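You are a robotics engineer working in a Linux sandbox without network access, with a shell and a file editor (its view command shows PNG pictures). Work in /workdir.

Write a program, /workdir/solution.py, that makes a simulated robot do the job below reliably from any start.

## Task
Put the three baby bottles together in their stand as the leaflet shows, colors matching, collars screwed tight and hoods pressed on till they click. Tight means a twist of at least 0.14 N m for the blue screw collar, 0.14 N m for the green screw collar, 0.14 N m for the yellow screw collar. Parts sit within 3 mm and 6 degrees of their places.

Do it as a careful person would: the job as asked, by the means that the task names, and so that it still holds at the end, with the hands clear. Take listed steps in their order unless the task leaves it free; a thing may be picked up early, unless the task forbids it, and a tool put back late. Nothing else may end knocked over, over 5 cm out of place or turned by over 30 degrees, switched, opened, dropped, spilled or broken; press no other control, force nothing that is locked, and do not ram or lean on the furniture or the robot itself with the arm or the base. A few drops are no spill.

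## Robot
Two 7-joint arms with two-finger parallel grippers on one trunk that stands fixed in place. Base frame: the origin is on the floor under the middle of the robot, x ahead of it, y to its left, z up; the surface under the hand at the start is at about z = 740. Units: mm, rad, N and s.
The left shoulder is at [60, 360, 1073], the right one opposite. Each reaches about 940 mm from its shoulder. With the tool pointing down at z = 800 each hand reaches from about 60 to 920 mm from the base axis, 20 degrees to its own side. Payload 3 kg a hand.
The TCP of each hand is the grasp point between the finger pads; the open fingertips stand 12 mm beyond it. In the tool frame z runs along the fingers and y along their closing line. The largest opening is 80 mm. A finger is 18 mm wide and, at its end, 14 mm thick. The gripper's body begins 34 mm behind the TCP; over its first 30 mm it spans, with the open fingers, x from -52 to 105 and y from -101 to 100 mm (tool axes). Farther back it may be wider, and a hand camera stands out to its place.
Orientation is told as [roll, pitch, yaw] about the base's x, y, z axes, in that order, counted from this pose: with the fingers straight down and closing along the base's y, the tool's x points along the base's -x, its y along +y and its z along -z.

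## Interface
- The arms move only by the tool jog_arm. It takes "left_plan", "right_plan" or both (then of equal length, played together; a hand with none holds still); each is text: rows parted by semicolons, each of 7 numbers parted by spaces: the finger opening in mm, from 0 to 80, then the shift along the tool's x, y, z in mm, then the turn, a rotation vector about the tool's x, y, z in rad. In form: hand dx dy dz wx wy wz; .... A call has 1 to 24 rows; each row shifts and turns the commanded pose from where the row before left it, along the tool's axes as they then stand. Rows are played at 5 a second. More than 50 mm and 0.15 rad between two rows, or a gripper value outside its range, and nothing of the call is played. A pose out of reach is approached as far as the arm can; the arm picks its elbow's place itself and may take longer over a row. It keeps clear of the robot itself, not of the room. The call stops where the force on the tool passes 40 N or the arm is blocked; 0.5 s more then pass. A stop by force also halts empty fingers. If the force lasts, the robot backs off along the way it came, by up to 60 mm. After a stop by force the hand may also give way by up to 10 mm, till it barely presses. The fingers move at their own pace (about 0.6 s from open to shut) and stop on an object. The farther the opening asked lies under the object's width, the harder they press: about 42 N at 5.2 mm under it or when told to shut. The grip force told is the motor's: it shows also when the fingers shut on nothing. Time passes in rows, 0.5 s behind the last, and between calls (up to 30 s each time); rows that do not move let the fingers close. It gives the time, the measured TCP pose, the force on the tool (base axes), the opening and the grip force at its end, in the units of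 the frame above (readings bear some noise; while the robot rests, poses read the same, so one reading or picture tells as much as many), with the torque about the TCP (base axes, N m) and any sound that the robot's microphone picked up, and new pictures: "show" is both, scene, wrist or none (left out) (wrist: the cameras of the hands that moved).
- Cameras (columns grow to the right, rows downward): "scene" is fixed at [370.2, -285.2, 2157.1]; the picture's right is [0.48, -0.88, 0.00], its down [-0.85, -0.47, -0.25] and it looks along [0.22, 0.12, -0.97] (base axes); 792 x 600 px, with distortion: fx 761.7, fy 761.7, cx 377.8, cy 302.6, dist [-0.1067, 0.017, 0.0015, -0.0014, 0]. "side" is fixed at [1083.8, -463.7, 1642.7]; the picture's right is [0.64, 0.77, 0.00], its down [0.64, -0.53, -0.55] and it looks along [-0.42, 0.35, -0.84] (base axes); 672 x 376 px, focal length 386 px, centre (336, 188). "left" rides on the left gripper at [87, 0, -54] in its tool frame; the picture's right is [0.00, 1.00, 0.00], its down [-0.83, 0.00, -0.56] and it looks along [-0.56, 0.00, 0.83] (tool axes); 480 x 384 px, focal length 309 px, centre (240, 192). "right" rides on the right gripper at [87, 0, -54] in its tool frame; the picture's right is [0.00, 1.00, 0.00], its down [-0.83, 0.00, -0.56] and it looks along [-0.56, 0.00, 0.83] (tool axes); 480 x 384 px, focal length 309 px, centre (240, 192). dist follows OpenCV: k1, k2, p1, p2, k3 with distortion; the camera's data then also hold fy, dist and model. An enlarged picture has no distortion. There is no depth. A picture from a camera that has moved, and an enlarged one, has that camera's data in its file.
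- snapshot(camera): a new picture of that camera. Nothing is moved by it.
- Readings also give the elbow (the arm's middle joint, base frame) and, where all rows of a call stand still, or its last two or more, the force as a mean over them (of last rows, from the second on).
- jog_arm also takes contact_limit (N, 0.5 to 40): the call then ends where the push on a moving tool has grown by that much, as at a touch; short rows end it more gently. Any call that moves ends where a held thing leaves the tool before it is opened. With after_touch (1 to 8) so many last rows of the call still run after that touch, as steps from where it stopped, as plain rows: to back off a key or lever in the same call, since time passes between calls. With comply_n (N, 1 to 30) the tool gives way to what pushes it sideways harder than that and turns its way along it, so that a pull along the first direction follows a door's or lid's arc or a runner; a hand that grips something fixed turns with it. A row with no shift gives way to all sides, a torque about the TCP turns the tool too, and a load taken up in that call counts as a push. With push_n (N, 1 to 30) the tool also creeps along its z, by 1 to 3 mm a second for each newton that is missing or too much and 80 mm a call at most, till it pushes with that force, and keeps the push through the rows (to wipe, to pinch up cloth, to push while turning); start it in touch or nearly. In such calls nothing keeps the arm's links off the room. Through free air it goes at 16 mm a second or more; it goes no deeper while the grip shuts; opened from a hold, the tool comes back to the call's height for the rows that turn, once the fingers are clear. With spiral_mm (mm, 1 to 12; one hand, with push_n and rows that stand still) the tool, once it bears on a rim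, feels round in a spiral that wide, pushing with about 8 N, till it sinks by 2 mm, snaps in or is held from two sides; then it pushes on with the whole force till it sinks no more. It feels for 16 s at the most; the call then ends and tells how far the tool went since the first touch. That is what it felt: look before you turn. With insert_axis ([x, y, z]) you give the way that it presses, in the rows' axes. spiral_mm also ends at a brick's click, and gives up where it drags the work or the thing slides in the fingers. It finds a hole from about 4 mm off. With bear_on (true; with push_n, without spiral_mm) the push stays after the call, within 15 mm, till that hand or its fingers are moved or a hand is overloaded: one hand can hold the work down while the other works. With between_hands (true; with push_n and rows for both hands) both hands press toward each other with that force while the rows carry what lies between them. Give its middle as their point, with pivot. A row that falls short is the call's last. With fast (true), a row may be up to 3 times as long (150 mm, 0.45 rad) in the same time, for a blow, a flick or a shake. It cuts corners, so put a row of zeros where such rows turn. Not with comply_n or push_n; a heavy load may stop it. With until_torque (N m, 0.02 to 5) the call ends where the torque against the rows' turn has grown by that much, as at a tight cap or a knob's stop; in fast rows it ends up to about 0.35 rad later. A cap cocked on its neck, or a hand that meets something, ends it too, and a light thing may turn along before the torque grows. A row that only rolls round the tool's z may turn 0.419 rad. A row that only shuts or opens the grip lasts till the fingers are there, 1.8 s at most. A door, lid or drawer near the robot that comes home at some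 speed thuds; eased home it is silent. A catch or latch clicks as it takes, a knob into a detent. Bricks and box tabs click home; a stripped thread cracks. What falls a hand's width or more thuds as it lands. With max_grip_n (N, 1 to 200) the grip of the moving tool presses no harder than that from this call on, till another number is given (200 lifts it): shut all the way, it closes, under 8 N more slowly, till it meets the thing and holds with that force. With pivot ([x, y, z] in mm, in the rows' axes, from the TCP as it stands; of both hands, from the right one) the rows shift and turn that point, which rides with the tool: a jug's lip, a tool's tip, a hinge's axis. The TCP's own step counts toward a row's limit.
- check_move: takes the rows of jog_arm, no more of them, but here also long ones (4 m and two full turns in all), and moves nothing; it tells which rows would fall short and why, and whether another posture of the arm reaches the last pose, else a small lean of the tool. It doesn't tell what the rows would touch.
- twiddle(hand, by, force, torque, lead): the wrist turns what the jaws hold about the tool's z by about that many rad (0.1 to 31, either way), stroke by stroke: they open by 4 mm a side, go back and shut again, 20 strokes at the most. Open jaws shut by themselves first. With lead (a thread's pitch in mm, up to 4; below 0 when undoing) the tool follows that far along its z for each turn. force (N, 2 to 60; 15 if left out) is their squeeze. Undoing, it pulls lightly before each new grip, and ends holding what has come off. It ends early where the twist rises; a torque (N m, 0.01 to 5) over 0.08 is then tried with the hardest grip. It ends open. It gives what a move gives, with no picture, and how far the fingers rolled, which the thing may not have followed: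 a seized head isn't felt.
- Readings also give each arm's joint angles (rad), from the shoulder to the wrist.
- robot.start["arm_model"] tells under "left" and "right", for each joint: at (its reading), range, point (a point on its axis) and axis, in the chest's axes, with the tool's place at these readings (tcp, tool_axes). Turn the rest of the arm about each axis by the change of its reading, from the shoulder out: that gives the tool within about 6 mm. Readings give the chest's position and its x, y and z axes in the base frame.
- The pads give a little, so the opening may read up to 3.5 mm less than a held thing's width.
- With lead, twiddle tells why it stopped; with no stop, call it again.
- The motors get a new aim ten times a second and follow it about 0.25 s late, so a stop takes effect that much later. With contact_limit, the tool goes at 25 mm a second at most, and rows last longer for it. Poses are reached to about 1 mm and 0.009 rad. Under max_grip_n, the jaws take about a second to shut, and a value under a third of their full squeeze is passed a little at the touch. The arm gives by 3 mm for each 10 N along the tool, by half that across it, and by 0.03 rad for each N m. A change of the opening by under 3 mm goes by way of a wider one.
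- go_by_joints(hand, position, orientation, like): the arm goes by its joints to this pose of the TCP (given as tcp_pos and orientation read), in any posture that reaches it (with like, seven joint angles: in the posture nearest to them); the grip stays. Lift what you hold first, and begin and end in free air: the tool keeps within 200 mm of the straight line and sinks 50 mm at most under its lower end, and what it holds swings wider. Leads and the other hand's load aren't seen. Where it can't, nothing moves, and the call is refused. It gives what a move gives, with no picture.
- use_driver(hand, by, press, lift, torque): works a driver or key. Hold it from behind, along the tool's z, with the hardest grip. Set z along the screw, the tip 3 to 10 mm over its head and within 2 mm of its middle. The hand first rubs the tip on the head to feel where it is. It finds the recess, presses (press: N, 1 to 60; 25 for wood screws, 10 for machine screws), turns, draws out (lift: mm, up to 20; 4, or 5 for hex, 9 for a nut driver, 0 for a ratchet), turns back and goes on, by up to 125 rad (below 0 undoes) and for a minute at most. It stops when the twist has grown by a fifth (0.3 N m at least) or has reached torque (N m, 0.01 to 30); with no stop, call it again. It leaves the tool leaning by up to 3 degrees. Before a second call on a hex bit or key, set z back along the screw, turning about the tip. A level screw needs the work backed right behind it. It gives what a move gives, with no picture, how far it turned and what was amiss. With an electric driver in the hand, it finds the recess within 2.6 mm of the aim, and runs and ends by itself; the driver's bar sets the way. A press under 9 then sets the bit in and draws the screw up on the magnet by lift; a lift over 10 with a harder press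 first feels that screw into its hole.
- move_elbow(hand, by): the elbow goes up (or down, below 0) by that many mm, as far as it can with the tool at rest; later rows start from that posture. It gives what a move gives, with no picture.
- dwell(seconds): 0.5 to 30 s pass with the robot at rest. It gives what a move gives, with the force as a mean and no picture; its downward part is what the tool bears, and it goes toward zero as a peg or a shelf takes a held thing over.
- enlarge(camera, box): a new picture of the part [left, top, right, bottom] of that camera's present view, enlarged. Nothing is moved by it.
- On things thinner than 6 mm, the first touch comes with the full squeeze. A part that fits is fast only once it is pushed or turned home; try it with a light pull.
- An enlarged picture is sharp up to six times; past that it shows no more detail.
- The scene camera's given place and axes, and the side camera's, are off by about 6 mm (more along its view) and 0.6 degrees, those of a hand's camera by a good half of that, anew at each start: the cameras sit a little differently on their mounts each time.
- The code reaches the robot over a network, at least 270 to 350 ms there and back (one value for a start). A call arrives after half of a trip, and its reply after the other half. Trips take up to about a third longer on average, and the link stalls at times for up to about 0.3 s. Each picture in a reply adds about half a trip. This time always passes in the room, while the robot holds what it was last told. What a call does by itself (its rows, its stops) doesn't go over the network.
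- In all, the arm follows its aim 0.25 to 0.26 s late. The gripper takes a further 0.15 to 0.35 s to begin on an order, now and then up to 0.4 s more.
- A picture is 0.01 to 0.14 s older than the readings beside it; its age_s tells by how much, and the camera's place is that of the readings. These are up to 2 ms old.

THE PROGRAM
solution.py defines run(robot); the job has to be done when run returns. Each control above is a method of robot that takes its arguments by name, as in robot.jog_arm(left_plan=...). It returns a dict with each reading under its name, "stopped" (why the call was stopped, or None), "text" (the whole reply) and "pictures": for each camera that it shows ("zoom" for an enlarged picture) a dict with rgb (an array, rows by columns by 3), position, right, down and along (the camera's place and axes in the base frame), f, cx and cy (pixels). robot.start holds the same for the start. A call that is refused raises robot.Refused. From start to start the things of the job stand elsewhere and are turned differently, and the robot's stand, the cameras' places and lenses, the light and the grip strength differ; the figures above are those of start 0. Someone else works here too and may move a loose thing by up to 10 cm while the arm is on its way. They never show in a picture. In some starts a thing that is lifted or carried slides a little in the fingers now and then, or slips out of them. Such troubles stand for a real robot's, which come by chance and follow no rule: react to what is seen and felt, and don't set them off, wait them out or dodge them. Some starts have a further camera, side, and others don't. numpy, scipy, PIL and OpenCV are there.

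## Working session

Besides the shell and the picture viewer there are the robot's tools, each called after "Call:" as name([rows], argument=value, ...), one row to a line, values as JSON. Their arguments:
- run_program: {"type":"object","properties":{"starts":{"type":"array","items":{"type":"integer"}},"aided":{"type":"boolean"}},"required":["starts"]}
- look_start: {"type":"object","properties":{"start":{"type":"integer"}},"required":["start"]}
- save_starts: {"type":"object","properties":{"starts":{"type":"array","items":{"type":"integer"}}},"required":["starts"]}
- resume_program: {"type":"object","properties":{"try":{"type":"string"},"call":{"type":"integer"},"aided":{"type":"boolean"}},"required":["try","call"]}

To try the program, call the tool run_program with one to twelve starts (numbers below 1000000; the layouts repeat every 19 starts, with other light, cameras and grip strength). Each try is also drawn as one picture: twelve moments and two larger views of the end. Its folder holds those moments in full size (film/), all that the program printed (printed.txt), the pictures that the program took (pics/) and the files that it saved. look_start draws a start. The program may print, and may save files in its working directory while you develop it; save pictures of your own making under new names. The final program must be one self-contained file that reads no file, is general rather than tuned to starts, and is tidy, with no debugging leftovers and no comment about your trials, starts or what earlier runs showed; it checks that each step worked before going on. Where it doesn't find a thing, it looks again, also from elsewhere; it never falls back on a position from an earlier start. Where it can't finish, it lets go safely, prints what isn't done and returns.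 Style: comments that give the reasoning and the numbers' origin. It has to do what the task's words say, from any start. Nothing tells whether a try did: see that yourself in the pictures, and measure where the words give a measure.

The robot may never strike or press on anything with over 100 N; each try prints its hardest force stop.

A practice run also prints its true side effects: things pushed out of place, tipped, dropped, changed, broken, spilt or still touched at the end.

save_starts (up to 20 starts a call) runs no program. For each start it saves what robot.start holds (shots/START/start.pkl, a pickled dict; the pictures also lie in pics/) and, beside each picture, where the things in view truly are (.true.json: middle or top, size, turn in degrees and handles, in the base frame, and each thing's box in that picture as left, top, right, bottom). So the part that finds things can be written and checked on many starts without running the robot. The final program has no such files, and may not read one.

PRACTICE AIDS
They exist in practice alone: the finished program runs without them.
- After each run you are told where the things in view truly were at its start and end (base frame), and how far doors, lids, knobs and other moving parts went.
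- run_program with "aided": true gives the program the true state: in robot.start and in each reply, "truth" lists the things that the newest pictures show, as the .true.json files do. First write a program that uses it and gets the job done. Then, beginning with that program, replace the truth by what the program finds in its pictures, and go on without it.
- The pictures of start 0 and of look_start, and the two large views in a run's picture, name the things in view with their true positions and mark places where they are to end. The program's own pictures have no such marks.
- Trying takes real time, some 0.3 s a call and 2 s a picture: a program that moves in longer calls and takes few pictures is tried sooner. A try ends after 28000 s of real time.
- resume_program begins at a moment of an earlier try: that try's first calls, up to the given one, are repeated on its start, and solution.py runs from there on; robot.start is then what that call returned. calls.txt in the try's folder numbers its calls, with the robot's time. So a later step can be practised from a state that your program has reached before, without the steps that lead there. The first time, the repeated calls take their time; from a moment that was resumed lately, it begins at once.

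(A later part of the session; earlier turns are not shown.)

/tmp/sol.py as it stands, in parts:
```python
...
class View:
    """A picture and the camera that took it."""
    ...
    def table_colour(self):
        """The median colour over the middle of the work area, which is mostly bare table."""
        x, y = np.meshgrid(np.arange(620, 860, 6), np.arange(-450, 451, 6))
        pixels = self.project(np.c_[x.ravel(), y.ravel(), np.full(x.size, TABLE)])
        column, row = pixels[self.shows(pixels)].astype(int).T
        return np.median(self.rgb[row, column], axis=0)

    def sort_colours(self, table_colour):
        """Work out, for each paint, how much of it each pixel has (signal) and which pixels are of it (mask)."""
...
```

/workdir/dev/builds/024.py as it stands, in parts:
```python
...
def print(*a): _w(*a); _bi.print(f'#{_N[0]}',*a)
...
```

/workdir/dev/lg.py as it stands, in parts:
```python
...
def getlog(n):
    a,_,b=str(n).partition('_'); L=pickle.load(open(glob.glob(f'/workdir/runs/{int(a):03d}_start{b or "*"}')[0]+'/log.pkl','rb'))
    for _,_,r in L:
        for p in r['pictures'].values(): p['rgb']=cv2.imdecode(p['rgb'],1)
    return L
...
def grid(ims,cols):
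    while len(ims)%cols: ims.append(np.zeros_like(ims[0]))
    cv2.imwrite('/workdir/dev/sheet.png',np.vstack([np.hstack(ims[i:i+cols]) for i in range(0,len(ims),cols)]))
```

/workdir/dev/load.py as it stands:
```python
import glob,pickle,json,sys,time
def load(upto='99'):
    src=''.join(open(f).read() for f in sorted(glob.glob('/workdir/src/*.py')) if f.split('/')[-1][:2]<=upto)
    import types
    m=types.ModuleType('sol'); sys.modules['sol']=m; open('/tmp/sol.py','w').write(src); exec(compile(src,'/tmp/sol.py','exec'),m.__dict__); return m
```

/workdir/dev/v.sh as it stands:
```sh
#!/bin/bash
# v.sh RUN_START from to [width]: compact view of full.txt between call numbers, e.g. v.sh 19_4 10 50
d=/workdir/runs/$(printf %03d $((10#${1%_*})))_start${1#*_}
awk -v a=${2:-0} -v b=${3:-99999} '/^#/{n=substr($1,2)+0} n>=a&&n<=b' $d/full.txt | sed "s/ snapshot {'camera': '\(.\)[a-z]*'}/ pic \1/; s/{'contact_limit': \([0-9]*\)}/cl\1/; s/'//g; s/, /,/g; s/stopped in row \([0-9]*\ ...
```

View /workdir/dev/sheet.png

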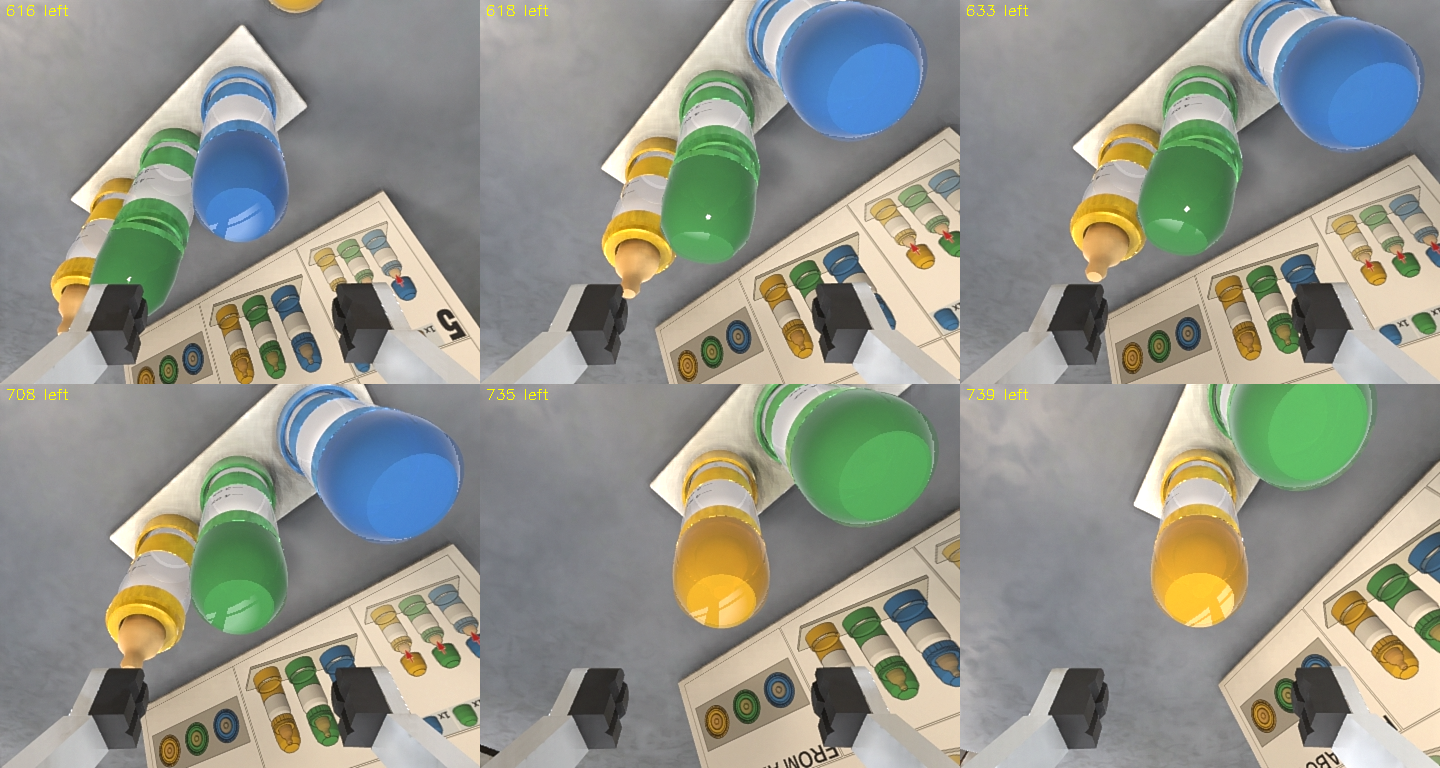

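```bash
cd /workdir; dev/v.sh 24_17 606 690 260 | grep  "hood \[\|STOP\|snap" | grep -v inspect | head -40; cd dev; cat > t_h.py <<'E'
from lg import *
S=load()
ims=[]
for run,n,col in [('24_17',735,'yellow'),('24_17',739,'yellow'),('24_17',708,'green'),('24_17',616,'blue')]:
    L=getlog(run); c=L[n][1]['camera']
    first=next(m for m,(name,kw,r) in enumerate(L) if name=='snapshot' and kw['camera']==c)
    tc=S.View(L[first][2]['pictures'][c]).table_colour()
    v=S.View(L[n][2]['pictures'][c]); v.sort_colours(tc)
    im=np.uint8(v.rgb[...,::-1]).copy()
    ims.append(cv2.resize(im[40:280,120:360],(480,480),interpolation=cv2.INTER_NEAREST))
    m=np.zeros_like(im); m[v.mask[col]]=(255,255,255); m[v.mask['amber']]=(0,100,255)
    ims.append(cv2.resize(m[40:280,120:360],(480,480),interpolation=cv2.INTER_NEAREST))
grid(ims,4)
E
python3 t_h.py
```

```text
#606 move/lower2 r n=3 p=[695.8,16.9,928.6] o=[0.004,-0.003,0.723] F=[0.0,-0.3,0.5] Tz=0.01 w=47.1 | green hood [697,18,924] t0
#607 grip/lower2 r n=1 {g: 200} p=[695.8,16.9,928.6] o=[0.004,-0.003,0.723] F=[-0.6,0.7,0.9] Tz=0.02 w=59.0 | green hood [701,10,877] t18
#623 grip/close_on l n=1 {g: 25} p=[702.0,8.9,881.1] o=[0.007,-0.005,0.812] F=[-0.6,0.9,3.1] Tz=-0.04 w=49.0 | green collar [700,19,853] t1 | green hood [703,8,878] t16 | nipple [701,18,869] t1
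#624 feel/straighten l n=7 cl8 p=[698.6,20.7,883.6] o=[0.005,-0.004,0.812] F=[-1.3,-0.7,2.0] Tz=-0.03 w=48.3 | green bottle [698,25,802] t5 | green collar [697,29,854] t5 | nipple [698,30,871] t5 | green hood [700,20,880] t15
#625 feel/straighten l n=6 cl4 p=[699.1,20.1,883.2] o=[0.005,-0.004,0.812] F=[-1.0,-2.0,1.4] Tz=-0.01 w=48.3 STOP r3 force
#626 grip/release l n=1 {g: 200} p=[698.4,20.9,882.4] o=[0.005,-0.004,0.813] F=[0.4,-0.1,-0.7] Tz=0.0 w=62.5 | green bottle [697,20,800] t0 | green collar [697,20,852] t0 | nipple [697,20,869] t0 | green hood [700,10,878] t16
#627 move/let_go l n=6 p=[698.2,21.2,953.3] o=[0.005,-0.004,0.813] F=[-0.1,0.8,-0.6] Tz=-0.01 w=62.5 | green hood [701,9,877] t18
#638 grip/close_on l n=1 {g: 25} p=[701.1,7.0,879.7] o=[-0.003,-0.004,0.958] F=[-0.6,1.6,0.2] Tz=0.0 w=49.1 | green bottle [699,19,801] t2 | green collar [700,18,853] t2 | green hood [702,6,879] t15 | nipple [701,17,870] t2
#639 feel/straighten l n=7 cl8 p=[698.0,21.4,882.9] o=[-0.003,-0.004,0.958] F=[-0.7,-0.2,0.1] Tz=0.01 w=49.1 | green bottle [698,25,802] t5 | green collar [698,29,854] t5 | nipple [698,30,870] t5 | green hood [700,20,882] t15
#640 feel/straighten l n=6 cl4 p=[697.7,20.3,880.7] o=[-0.001,-0.002,0.958] F=[-0.5,-0.5,0.3] Tz=-0.01 w=49.1 STOP r4 force | green hood [699,19,880] t15
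#641 grip/release l n=1 {g: 200} p=[698.6,21.0,880.6] o=[-0.001,-0.002,0.958] F=[-0.2,-0.3,0.1] Tz=0.0 w=62.7 | green bottle [698,20,800] t0 | green collar [698,20,852] t0 | green hood [701,10,877] t17 | nipple [699,19,869] t0
#652 grip/close_on l n=1 {g: 25} p=[700.8,6.3,880.3] o=[0.002,0.005,0.965] F=[-0.2,0.0,-0.3] Tz=-0.05 w=48.5 | green bottle [700,20,801] t2 | nipple [701,18,869] t2 | green collar [701,19,853] t2 | green hood [702,6,879] t15
#653 feel/straighten l n=8 cl8 p=[698.5,20.2,882.4] o=[0.002,0.005,0.965] F=[0.2,-0.2,0.4] Tz=0.01 w=48.5 | green bottle [699,25,802] t5 | green collar [699,29,854] t5 | nipple [699,30,870] t5 | green hood [700,20,881] t15
#654 feel/straighten l n=6 cl4 p=[698.2,20.0,881.7] o=[0.002,0.005,0.965] F=[-1.3,-0.8,0.8] Tz=-0.03 w=48.2 STOP r4 force
#655 grip/release l n=1 {g: 200} p=[698.5,21.4,881.5] o=[0.002,0.005,0.965] F=[-1.1,0.1,-1.0] Tz=0.0 w=62.3 | green bottle [698,20,800] t0 | green collar [698,21,852] t0 | nipple [698,20,869] t0 | green hood [701,10,878] t17
#667 grip/close_on l n=1 {g: 25} p=[700.7,7.8,880.2] o=[-0.002,0.0,0.812] F=[0.8,1.0,3.0] Tz=-0.05 w=49.0 | green collar [700,19,852] t1 | nipple [701,18,869] t1 | green hood [702,7,879] t15
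#668 feel/straighten l n=7 cl8 p=[697.5,20.6,883.2] o=[-0.003,0.0,0.812] F=[0.0,-0.6,0.7] Tz=0.03 w=49.2 | green bottle [698,24,801] t4 | green collar [698,28,853] t4 | nipple [698,28,870] t4 | green hood [699,19,881] t14
#669 feel/straighten l n=6 cl4 p=[697.3,19.9,881.2] o=[-0.002,0.0,0.812] F=[-0.7,-0.1,0.9] Tz=0.0 w=49.2 STOP r3 force | green hood [699,19,879] t14
#670 grip/release l n=1 {g: 200} p=[697.3,20.0,881.3] o=[-0.003,0.0,0.812] F=[0.7,0.1,-0.6] Tz=-0.01 w=62.9 | green bottle [698,21,800] t1 | green collar [698,21,852] t1 | nipple [698,20,869] t1 | green hood [700,11,878] t17
#671 move/let_go l n=6 p=[696.1,21.3,951.8] o=[-0.003,0.0,0.812] F=[0.4,-0.7,0.2] Tz=-0.04 w=62.7 | green hood [700,11,878] t14
#681 grip/close_on l n=1 {g: 25} p=[701.4,9.1,880.0] o=[0.0,-0.002,0.813] F=[-1.0,1.0,1.9] Tz=0.01 w=48.7 | green bottle [700,19,801] t2 | green collar [701,18,853] t2 | green hood [703,8,879] t13 | nipple [702,17,870] t2
#682 feel/straighten l n=7 cl8 p=[698.4,20.4,883.7] o=[-0.002,-0.002,0.813] F=[0.2,0.6,-1.6] Tz=-0.01 w=47.1 | green bottle [699,21,800] t0 | nipple [699,20,869] t0 | green collar [699,21,852] t0 | green hood [699,21,878] t0
#683 feel/straighten l n=6 cl4 p=[698.9,20.7,882.6] o=[-0.002,-0.002,0.813] F=[0.7,-0.6,-0.4] Tz=0.0 w=47.1 [heard: snap] STOP r3 force
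```

View /workdir/dev/sheet.png

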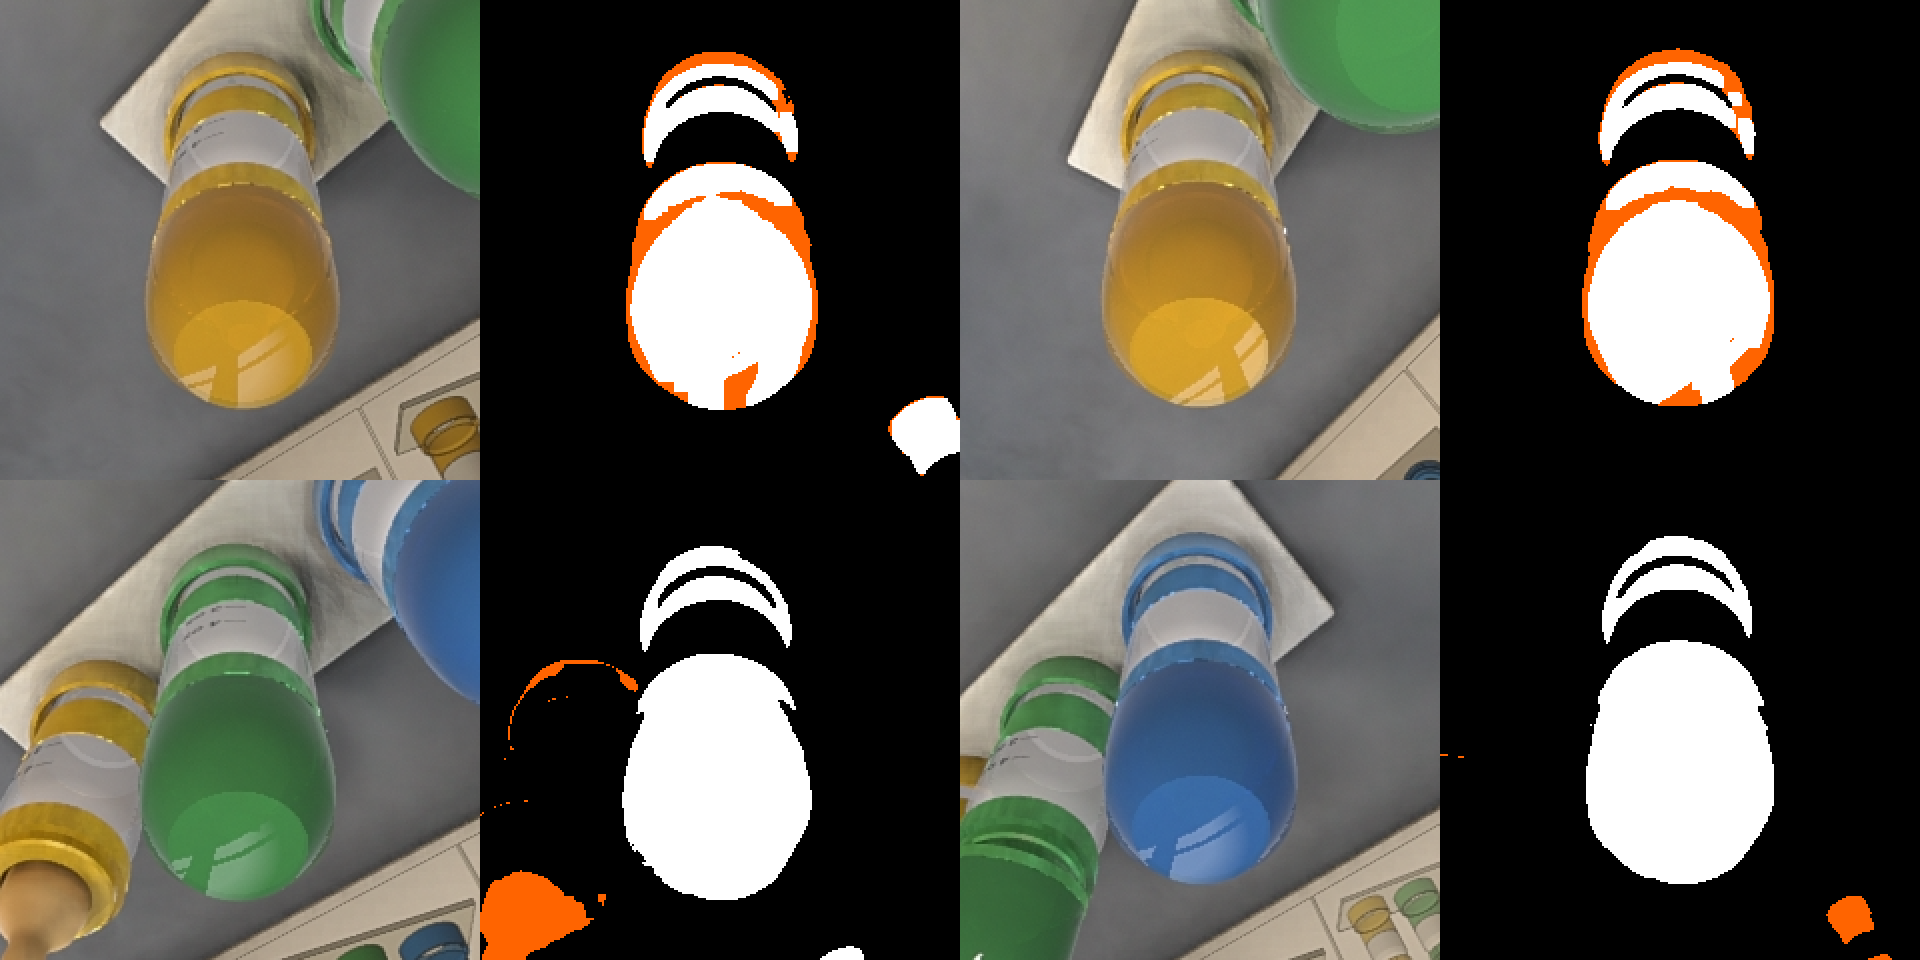

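```bash
cd /workdir; cat > dev/st_insp.py <<'E'
import re,sys,glob,numpy as np,collections
R=collections.defaultdict(list)
for pat in sys.argv[1:]:
  for f in sorted(glob.glob(f'/workdir/runs/{pat}*/full.txt')):
    ch=''
    for l in open(f):
        if 'CHORE' in l: ch=l.split()[1]
        m=re.match(r'\s+inspect (.*?) \[(.*?)\] \[(.*?)\] (\S+)',l)
        if m:
            x=np.array(m[2].split(),float); s=np.array(m[3].split(),float)
            R[(ch,m[1] if 'hood' in m[1] else m[1].split()[-1])].append((s[0],s[-1],x[4],np.hypot(x[5],x[6]),float(m[4])))
np.set_printoptions(precision=2,suppress=True,linewidth=200)
for k,v in sorted(R.items()):
    v=np.array(v); print(k,len(v))
    for n,c in zip(('band','part','z','tilt','off'),v.T): print('    ',n,np.percentile(c,[0,5,25,50,75,95,100]))
E
python3 dev/st_insp.py 021 022; dev/v.sh 24_12 68 112 200 | grep -v "move/recover\|pic \|stand {"
```

```text
('check', 'blue hood') 4
     band [0.77 0.77 0.79 0.79 0.8  0.81 0.81]
     part [0.62 0.62 0.62 0.65 0.71 0.81 0.83]
     z [0.28 0.31 0.43 0.59 0.75 0.86 0.89]
     tilt [0.01 0.02 0.02 0.03 0.03 0.03 0.03]
     off [0.9  0.93 1.05 1.1  1.25 1.61 1.7 ]
('check', 'bottle') 56
     band [0.7  0.71 0.74 0.76 0.77 0.79 0.81]
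     part [0.7  0.71 0.74 0.76 0.77 0.79 0.81]
     z [0. 0. 0. 0. 0. 0. 0.]
     tilt [0. 0. 0. 0. 0. 0. 0.]
     off [0.1 0.2 0.6 0.7 0.9 1.3 1.9]
('check', 'collar') 52
     band [0.31 0.33 0.72 0.76 0.79 0.81 0.83]
     part [0.03 0.04 1.   1.   1.   1.   1.  ]
     z [-2.8  -2.57 -2.37 -1.1  -0.45  0.02  0.3 ]
     tilt [0.   0.01 0.01 0.01 0.02 0.02 0.03]
     off [0.3  0.51 0.9  1.15 1.4  4.94 5.1 ]
('check', 'green hood') 6
     band [0.75 0.76 0.79 0.8  0.81 0.81 0.81]
     part [0.56 0.56 0.57 0.59 0.62 0.66 0.67]
     z [-0.8  -0.67 -0.09  0.46  0.59  0.91  1.  ]
     tilt [0.01 0.02 0.02 0.03 0.03 0.03 0.03]
     off [0.9  0.95 1.15 1.3  1.38 1.48 1.5 ]
('check', 'nipple') 47
     band [0.49 0.6  0.68 0.71 0.78 0.82 0.84]
     part [0.89 0.93 0.96 1.   1.   1.   1.  ]
     z [-1.53 -1.43 -1.27 -0.71 -0.08  0.19  0.38]
     tilt [0.   0.   0.   0.   0.01 0.01 0.04]
     off [0.2  0.4  0.65 0.8  1.   1.68 1.8 ]
('check', 'yellow hood') 5
     band [0.56 0.58 0.65 0.75 0.75 0.76 0.76]
     part [0.43 0.43 0.45 0.46 0.48 0.56 0.58]
     z [-0.75 -0.52  0.42  0.58  0.61  0.74  0.77]
     tilt [0.01 0.01 0.01 0.02 0.02 0.03 0.04]
     off [0.7  0.76 1.   1.3  1.4  1.56 1.6 ]
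('put', 'bottle') 64
     band [0.17 0.19 0.7  0.76 0.79 0.81 0.82]
     part [0.17 0.19 0.7  0.76 0.79 0.81 0.82]
     z [0. 0. 0. 0. 0. 0. 0.]
     tilt [0. 0. 0. 0. 0. 0. 0.]
     off [0.2  0.23 0.67 1.1  1.4  4.98 5.2 ]
('screw', 'collar') 108
     band [0.69 0.72 0.76 0.77 0.78 0.79 0.81]
     part [0.98 1.   1.   1.   1.   1.   1.  ]
     z [-4.07 -3.83 -2.06 -1.66 -0.39  0.19  0.32]
     tilt [0.   0.   0.01 0.02 0.02 0.03 0.04]
     off [0.1 0.4 1.  1.3 1.6 2.  2.1]
 inspect green bottle [0.13 0.61 0. 0. 0. 0. 0. ] [0.82] 0.6
 CHORE knock
#69 move/go r n=4 p=[699.9,-179.2,901.1] o=[-0.002,-0.003,0.911] F=[-0.5,-0.2,-0.6] Tz=-0.01 w=63.3
#71 move/knock r n=7 p=[668.2,-188.5,939.9] o=[0.0,-0.003,0.271] F=[0.3,-0.6,-0.2] Tz=-0.01 w=0.0
#72 move/knock r n=9 p=[667.3,-188.2,844.7] o=[0.0,-0.003,0.272] F=[0.4,-0.1,-0.2] Tz=-0.03 w=0.0
#73 move/knock r n=4 p=[685.3,-183.7,851.3] o=[-0.004,-0.007,0.271] F=[-9.3,-2.9,15.3] Tz=-0.03 w=0.0 | green bottle [709,-178,803] t12
#74 move/knock r n=9 p=[678.8,-186.0,940.9] o=[0.0,-0.003,0.272] F=[0.8,-0.4,0.1] Tz=0.0 w=0.0
#75 grip/knock r n=1 {g: 200} p=[678.8,-186.0,940.8] o=[0.0,-0.003,0.272] F=[-0.1,0.1,-0.5] Tz=0.01 w=60.1
 KNOCKED green bottle 6.556871763778713
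 CHORE check the green bottle
#77 move/go r n=9 p=[700.9,-179.6,900.9] o=[-0.002,-0.003,0.911] F=[1.2,-1.1,-0.2] Tz=-0.03 w=63.2
 inspect green bottle [-3.2 3.06 0. 0. 0. 0. 0. ] [0.13] 4.8
 askew [-0.15 -0.18 0.97] 0.48
#79 move/go r n=18 p=[688.8,-193.3,899.8] o=[0.0,-0.154,-0.759] F=[-0.4,-1.1,-0.2] Tz=0.02 w=67.2
#80 feel/approach r n=7 cl4 p=[689.1,-193.2,871.0] o=[0.0,-0.154,-0.759] F=[0.2,-0.7,-0.5] Tz=-0.02 w=67.2 STOP r4 force | green bottle [708,-178,803] t10
While trying to check the green bottle: the hand met something over the green bottle.

 CHORE check the yellow bottle
#83 move/go r n=18 p=[701.1,-255.8,900.8] o=[0.003,-0.007,0.948] F=[0.3,0.5,-0.4] Tz=-0.01 w=63.1
 inspect yellow bottle [0.01 0.08 0. 0. 0. 0. 0. ] [0.78] 1.0
 CHORE check the green bottle
#85 move/go r n=4 p=[699.1,-181.0,900.5] o=[0.007,-0.002,0.913] F=[0.3,-0.4,-0.1] Tz=-0.04 w=63.1
 inspect green bottle [-3.35 3.03 0. 0. 0. 0. 0. ] [0.13] 4.9
 askew [0.2 0.07 0.98] 0.49
#87 move/go r n=20 p=[715.0,-175.6,899.3] o=[0.001,0.004,-1.185] F=[0.0,0.9,-0.8] Tz=0.0 w=67.4
#88 feel/approach r n=7 cl4 p=[716.3,-174.9,849.6] o=[0.001,0.004,-1.185] F=[-1.0,0.0,-0.4] Tz=0.0 w=67.4
#89 feel/approach r n=9 cl4 p=[713.9,-173.7,828.8] o=[0.001,0.004,-1.185] F=[0.5,0.7,0.1] Tz=0.01 w=67.4
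#90 grip/close_on r n=1 {g: 25} p=[714.1,-173.8,829.1] o=[-0.002,0.003,-1.187] F=[-1.9,-1.1,0.6] Tz=-0.03 w=50.8 | bottle stand [704,-179,754] t0 y-90 | green bottle [712,-177,803] t10 | yellow bottle
#91 feel/straighten r n=8 cl8 p=[699.7,-179.0,833.1] o=[0.01,0.003,-1.187] F=[2.8,1.5,1.0] Tz=0.02 w=48.3 | yellow bottle [701,-256,800] t0 | bottle stand [700,-180,754] t0 y-90 | green bottle [701,-1
#92 feel/straighten r n=6 cl4 p=[699.5,-179.3,830.6] o=[0.01,0.003,-1.185] F=[0.6,-0.5,0.6] Tz=0.01 w=48.3 STOP r3 force | green bottle [700,-182,801] t2
#93 grip/release r n=1 {g: 200} p=[698.6,-179.9,830.8] o=[0.002,0.002,-1.185] F=[-0.6,-0.7,0.1] Tz=-0.01 w=62.5 | green bottle [700,-181,800] t0
#94 move/let_go r n=6 p=[700.3,-180.2,899.6] o=[0.002,0.002,-1.187] F=[0.3,0.8,0.4] Tz=0.01 w=62.5
While trying to check the green bottle: it had jammed askew in its ring.

 CHORE check the yellow bottle
#97 move/go r n=20 p=[701.7,-255.6,901.1] o=[0.004,0.007,0.946] F=[0.0,0.2,-0.2] Tz=-0.03 w=62.5
 inspect yellow bottle [ 0.55 -0.17 0. 0. 0. 0. 0. ] [0.75] 1.2
 CHORE check the green bottle
#99 move/go r n=4 p=[700.6,-181.3,899.7] o=[0.007,0.007,1.061] F=[0.5,-0.8,1.1] Tz=0.04 w=62.5
 inspect green bottle [-0.01 0.11 0. 0. 0. 0. 0. ] [0.8] 0.7
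 CHORE knock
#101 move/go r n=3 p=[700.6,-181.4,899.7] o=[0.007,0.007,1.061] F=[-0.8,0.7,1.1] Tz=-0.02 w=62.5
#103 move/knock r n=12 p=[732.6,-190.3,939.2] o=[-0.007,0.014,-0.293] F=[-1.1,-0.8,0.0] Tz=-0.01 w=0.0
#104 move/knock r n=9 p=[732.6,-190.3,843.9] o=[-0.007,0.014,-0.293] F=[0.2,-0.2,-0.8] Tz=0.02 w=0.0
#105 move/knock r n=4 p=[717.2,-185.9,849.4] o=[-0.002,0.002,-0.293] F=[5.0,-0.7,5.3] Tz=0.0 w=0.0 | yellow bottle [699,-256,801] t1 | green bottle [692,-179,803] t10
#106 move/knock r n=9 p=[723.8,-187.3,939.0] o=[-0.005,0.01,-0.293] F=[-0.2,1.2,-0.4] Tz=0.0 w=0.0
EVENT [692,-179,803,10] -> green bottle [700,-180,800] t0 | yellow bottle [701,-256,800] t0 | green bottle [700,-180,800] t0
#107 grip/knock r n=1 {g: 200} p=[723.8,-187.3,938.8] o=[-0.005,0.01,-0.293] F=[-0.7,0.5,-0.6] Tz=-0.01 w=60.1
 KNOCKED green bottle 9.132198128810353
 CHORE check the green bottle
#109 move/go r n=14 p=[701.0,-180.2,900.8] o=[0.004,0.007,1.056] F=[-0.2,-0.3,-0.2] Tz=0.01 w=63.4
 inspect green bottle [1.13 0.31 0. 0. 0. 0. 0. ] [0.8] 1.6
 CHORE put the blue bottle in its ring
#111 move/park r n=15 p=[420.9,-520.1,1034.5] o=[-0.002,0.009,-0.002] F=[-0.2,0.1,0.3] Tz=0.01 w=63.4
#112 move/go l n=17 p=[749.4,76.9,896.2] o=[0.0,0.0,-0.423] F=[0.3,0.6,0.5] Tz=-0.01 w=62.9
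```

```bash
cd /workdir; cat src/40_plan.py
```

```text
# --------------------------------------------------------------------------
# Planning
# --------------------------------------------------------------------------

@dataclass
class Handling:
    height: float            # of the TCP over the part's foot
    width: float             # that the part has there
    seat: float              # height of its foot over the table when it has been put in its place
    low_grip: float = 0      # where a fallen one is taken, to leave its top free for the other hand
    high_grip: tuple = ()    # between which heights that hand finds straight sides


# The fingertips stand 12 mm beyond the TCP and the palm 34 mm behind it. The bottle is taken
# just under its shoulder, the nipple just over its flange, the collar by its ribbed band and the
# hood so high that the palm passes over the hoods beside it.
HANDLING = {
    "ring": Handling(18, 59, 6),
    "bottle": Handling(85, 49, 6, 40, (85, 92)),
    "nipple": Handling(23, 26.5, 108, 4, (42, 45)),
    "collar": Handling(15, 47.5, 110, 5, (15, 18)),
    "hood": Handling(26, 47.5, 114.5, 4, (26, 36)),
}


def opening_for(kind):
    return HANDLING[kind].width + SPARE_OPENING


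def box_points(x, y, z, spacing):
    """Points on the surface of a box with these ranges."""
    ranges = [np.linspace(*span, int(np.ceil((span[1] - span[0]) / spacing)) + 1) for span in (x, y, z)]
    points = np.array(list(itertools.product(*ranges)))
    return points[np.any([np.isin(points[:, k], span) for k, span in enumerate((x, y, z))], axis=0)]


# The hand in the tool's frame, from the task's figures and from pictures of it:
# the body, which widens toward the back, the box at its one side and the camera at the other.
HAND_BODY = np.vstack([box_points((-22, 22), (-102, 102), (-46, -34), 12),
                       box_points((-31, 31), (-102, 102), (-130, -58), 26),
                       box_points((-56, -32), (-18, 18), (-88, -44), 15),
                       box_points((30, 110), (-18, 18), (-110, -44), 17)])
# A finger is 14 mm thick at its tip and 26 mm at the palm.
FINGER = np.array([(x * half, y * thick, z)
                   for z, half, thick in ((12, 9, 14), (0, 9.5, 17), (-17, 10, 21.5), (-34, 11, 26))
                   for x in (-1, 0, 1) for y in (0, 0.5, 1)])


def hand_points(pose, opening):
    finger = FINGER + [0, opening / 2, 0]
    return pose.position + np.vstack([finger, finger * [1, -1, 1], HAND_BODY]) @ pose.axes.T


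def clears_table(points):
    """The table's height is known well, so the hand's points may come nearer to it than to other things."""
    return points[:, 2].min() >= TABLE + 1 and points[-len(HAND_BODY):, 2].min() >= TABLE + 6


class Obstacles:
    """Things as upright posts, and the leaflet.

    None of them overhangs, so a hand that is clear somewhere is clear all the way up from there.
    """

    def __init__(self, things, leaflet):
        self.leaflet = leaflet
        # A lying bottle is too long for one post, so it is a row of balls.
        posts = [(*thing.at(height)[:2], 30, thing.at(height)[2] + 30) for thing in things
                 if thing.kind == "bottle" and thing.tilt > 0.1 for height in (10, 32, 54, 76, 98)]
        posts += [(*thing.middle[:2], thing.footprint, thing.top) for thing in things
                  if thing.kind != "bottle" or thing.tilt <= 0.1]
        self.posts = np.array(posts).reshape(-1, 4)

    def clearance(self, points):
        """Each point's distance from the nearest obstacle."""
        middle = points.mean(axis=0)
        span = np.linalg.norm(points[:, :2] - middle[:2], axis=1).max()
        x, y, radius, top = self.posts[np.linalg.norm(self.posts[:, :2] - middle[:2], axis=1) < span + 100].T
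        beside = np.hypot(points[:, :1] - x, points[:, 1:2] - y) - radius
        nearest = np.maximum(beside, points[:, 2:] - top).min(axis=1, initial=100)
        return np.minimum(nearest, self.leaflet.clearance(points)) if self.leaflet else nearest

    def room(self, arm, pose, opening, held=None):
        """The least distance of the hand, the forearm and a held thing from the obstacles."""
        points = hand_points(pose, opening)
        if not clears_table(points):
            return 0.0
        # The wrist and the forearm are some 110 mm thick, and bulge out by 130 mm along the wrist's hinge.
        wrist, along = arm.wrist(pose), pose.axes[:, 2]
        inward = unit(sum(arm.highest_elbow(wrist)) - wrist)
        hinge = unit(np.cross(inward, along))
        balls = np.array([wrist + back * inward + aside * hinge for back in (0, 50, 100, 150, 200)
                          for aside in (-78, -39, 0, 39, 78)] + [pose.position - back * along for back in (150, 200)])
        room = min(self.clearance(points).min(), self.clearance(balls).min() - 54, balls[:, 2].min() - TABLE - 54)
        if held:
            rims = circles([(held.shape.radius, share * held.shape.height) for share in (0, 0.33, 0.67, 1)], 12)
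            # On the way it may slide down in the fingers, by some 20 mm before they lose it.
            room = min(room, self.clearance(pose.carry(held).place(rims) - 20 * UP).min())
        return room


LEAST_ROOM = 5         # twice what the joints' play and a thing's measured place add up to
AMPLE_ROOM = 14
LEAST_RESERVE = 6      # what the arm's model is good to
AMPLE_RESERVE = 16     # with less the elbow is nearly straight, and swings far for a small step
HOVER = 70             # from this far over a grip, the camera has the part in the middle of its picture
# A tilted hand reaches up to 90 mm farther, and leans away from what stands beside a part.
TILTS = (0.0, 0.15, -0.15, 0.3, -0.3, 0.4, -0.4, 0.48, -0.48, 0.56, -0.56, 0.7, -0.7)


@dataclass
class Grip:
    """A way for one arm to take or put down a part."""
    arm: Arm
    pose: Pose
    opening: float
    cost: float = 0.0
    tilt: float = 0.0
    square: bool = True    # the fingers close straight across the part's axis


def finger_depth(tilt):
    """How far under the TCP a tilted finger's corner is."""
    return 12 * np.cos(tilt) + 9 * abs(np.sin(tilt))


def grip_pose(thing, yaw, tilt=0.0):
    """The pose that takes an upright thing; a tilted finger's corner goes no lower than an upright one's tip."""
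    return Pose.tilted(thing.foot + (HANDLING[thing.kind].height + finger_depth(tilt) - 12) * UP, yaw, tilt)


def placing(held, foot, yaw):
    """The pose, at this yaw, that rests the held thing on `foot`.

    The hand leans to make it upright, or as far as the table allows if it will tip onto its foot from there.
    """
    level = Pose.tilted(np.zeros(3), yaw)
    lean = lean_between(level.axes @ held.axis, UP)
    needed = np.linalg.norm(lean) + 1e-9
    tipping = 0.95 * np.arctan(2 * held.shape.radius / held.shape.height)
    for tilt in [min(needed, most) for most in (0.75, 0.42) if needed - most < tipping] + [0]:
        pose = replace(level, lean=lean * tilt / needed)
        thing = pose.carry(held)
        pose = pose.shifted(foot - [*thing.middle[:2], thing.bottom])
        if clears_table(hand_points(pose, 0)):
            break
    return pose


def yaws(arm, point):
    """The yaws that keep the last joint 0.3 rad from its ends."""
    return arm.middle_yaw(point) + np.linspace(-2.55, 2.55, 35)


def reaches(arm, pose, reserve=LEAST_RESERVE):
    return min(arm.reserve(pose), arm.reserve(pose.shifted(HOVER * UP))) >= reserve


def best_of(grips, obstacles):
    """The least awkward of the grips that are within reach and leave room; None if there is none.

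    Little room counts most; besides, the camera is best kept on the robot's side, away from the leaflet.
    """
    def rated(grip):
        cost = (grip.cost + 10 * abs(grip.tilt) + 0.5 * max(AMPLE_RESERVE - grip.arm.reserve(grip.pose), 0)
                + 1.5 * abs(grip.pose.yaw - grip.arm.bearing(grip.pose.position)))
        return replace(grip, cost=cost)

    best = None
    for grip in sorted(map(rated, grips), key=lambda grip: grip.cost):
        if best and best.cost <= grip.cost:
            break
        if reaches(grip.arm, grip.pose):
            room = obstacles.room(grip.arm, grip.pose, grip.opening)
            grip.cost += max(AMPLE_ROOM - room, 0)
            if room >= LEAST_ROOM and (best is None or grip.cost < best.cost):
                best = grip
    return best


def upright_grips(arms, thing, tilts=(0.0,)):
    return [Grip(arm, grip_pose(thing, yaw, tilt), opening_for(thing.kind), tilt=tilt)
            for arm in arms if gap(arm.shoulder, thing.foot) < 940 for tilt in tilts for yaw in yaws(arm, thing.foot)]


def resting_grips(arm, held, foot):
    return [Grip(arm, placing(held, foot, yaw), opening_for(held.kind)) for yaw in yaws(arm, foot)]


def fallen_grips(arms, part):
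    """Grips from above on a part that lies or leans.

    Cheapest are those from which the other hand can take it over: square, near its foot, and with the
    camera over that end. Any other only serves to bring it out into the open.
    """
    shape, handling = part.shape, HANDLING[part.kind]
    spots = [(handling.low_grip if part.tilt > 1.2 else handling.height, 0)]
    spots += [(share * shape.height, 25) for share in ((0.15, 0.55, 0.75, 0.93) if part.kind == "bottle" else (0.5,))]
    on_its_side = np.hypot(*part.axis[:2]) > 0.35
    toward_top = np.arctan2(part.axis[1], part.axis[0])
    for arm, (height, cost) in itertools.product(arms, spots):
        middle = arm.middle_yaw(part.foot)
        for askew in np.arange(-15, 17) * np.pi / 16:
            yaw = middle + wrap(toward_top + askew - middle)
            across = abs(np.sin(askew)) if on_its_side else 0
            # The fingers turn a part that is slightly askew straight as they shut.
            square = across < 0.25
            opening = 2 * shape.radius + shape.height * across + SPARE_OPENING
            if abs(yaw - middle) > 2.7 or not (square or cost and part.kind != "bottle"):
                continue
            extra = 20 * across + 25 * (on_its_side and abs(askew) > 0.3 and not cost)
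            for tilt in TILTS if cost else TILTS[:5]:
                point = part.at(height)
                # The fingertips stay off the table, and the palm off the part.
                point[2] = max(point[2], TABLE + finger_depth(tilt) + 2.5, min(part.top, point[2] + 40) - 28)
                yield Grip(arm, Pose.tilted(point, yaw, tilt), min(opening, 80), cost + extra, tilt, square)


def centred(held, square):
    """A thing in the tool's frame once the pads have pushed it into their middle and, if `square`, straight."""
    axis = unit(held.axis * [1, 0, 1]) if square else held.axis
    height = -held.foot @ held.axis
    return replace(held, foot=held.at(height) * [1, 0, 1] - height * axis, axis=axis)


def second_grip(held):
    """At what height and yaw a second hand can take a held part from its top; None if it can't or needn't."""
    height, highest = HANDLING[held.kind].high_grip
    if held.axis[2] > 0.74:
        # Upside down in the first hand, it is taken from the opposite side with the fingers crossed.
        return height, 0.0
    # Else the fingers close side by side, the second pair's tips 3 mm short of the first pair.
    height = max(height, ((FINGER - held.foot) @ held.axis).max() + 15)
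    across = held.axis[2] > -0.22 and held.axis[0] < 0    # and the first hand's camera is out of the way
    return (height, np.pi / 2) if across and height <= highest else None


def route(arm, goal, obstacles):
    """The corners of a way to the goal: a straight line as seen from above, over one hump.

    A held part stays as low as it safely can, so it doesn't fall far if it slips.
    """
    start = arm.aim
    count = 2 + int(max(gap(start.position, goal.position) / 24, start.twist_to(goal) / 0.14))
    poses = [start.towards(goal, k / count) for k in range(count + 1)]
    heights = []
    for pose in poses:
        height = min(start.position[2], goal.position[2]) if arm.held else pose.position[2]
        while (obstacles.room(arm, pose.at_height(height), arm.opening, arm.held) < 12
               or arm.held and pose.at_height(height).carry(arm.held).bottom < TABLE + 12):
            height += 6
            if height > TABLE + 420:
                raise Trouble(f"there is no free way for the {arm.side} arm")
        heights.append(height)
    # Each height is reached one step early and kept one step longer.
    rising = np.maximum.accumulate([start.position[2], *heights, heights[-1]])[2:]
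    falling = np.maximum.accumulate([goal.position[2], *heights[::-1], heights[0]])[:1:-1]
    corners = [pose.at_height(height) for pose, height in zip(poses, np.minimum(rising, falling))]
    corners[0] = start.at_height(max(corners[0].position[2], start.position[2]))
    # Corners on a straight stretch would only slow the arm down.
    bends = np.abs(np.diff([corner.position[2] for corner in corners], 2)) > 0.01
    return [corners[0], *itertools.compress(corners[1:-1], bends), corners[-1], goal]
```

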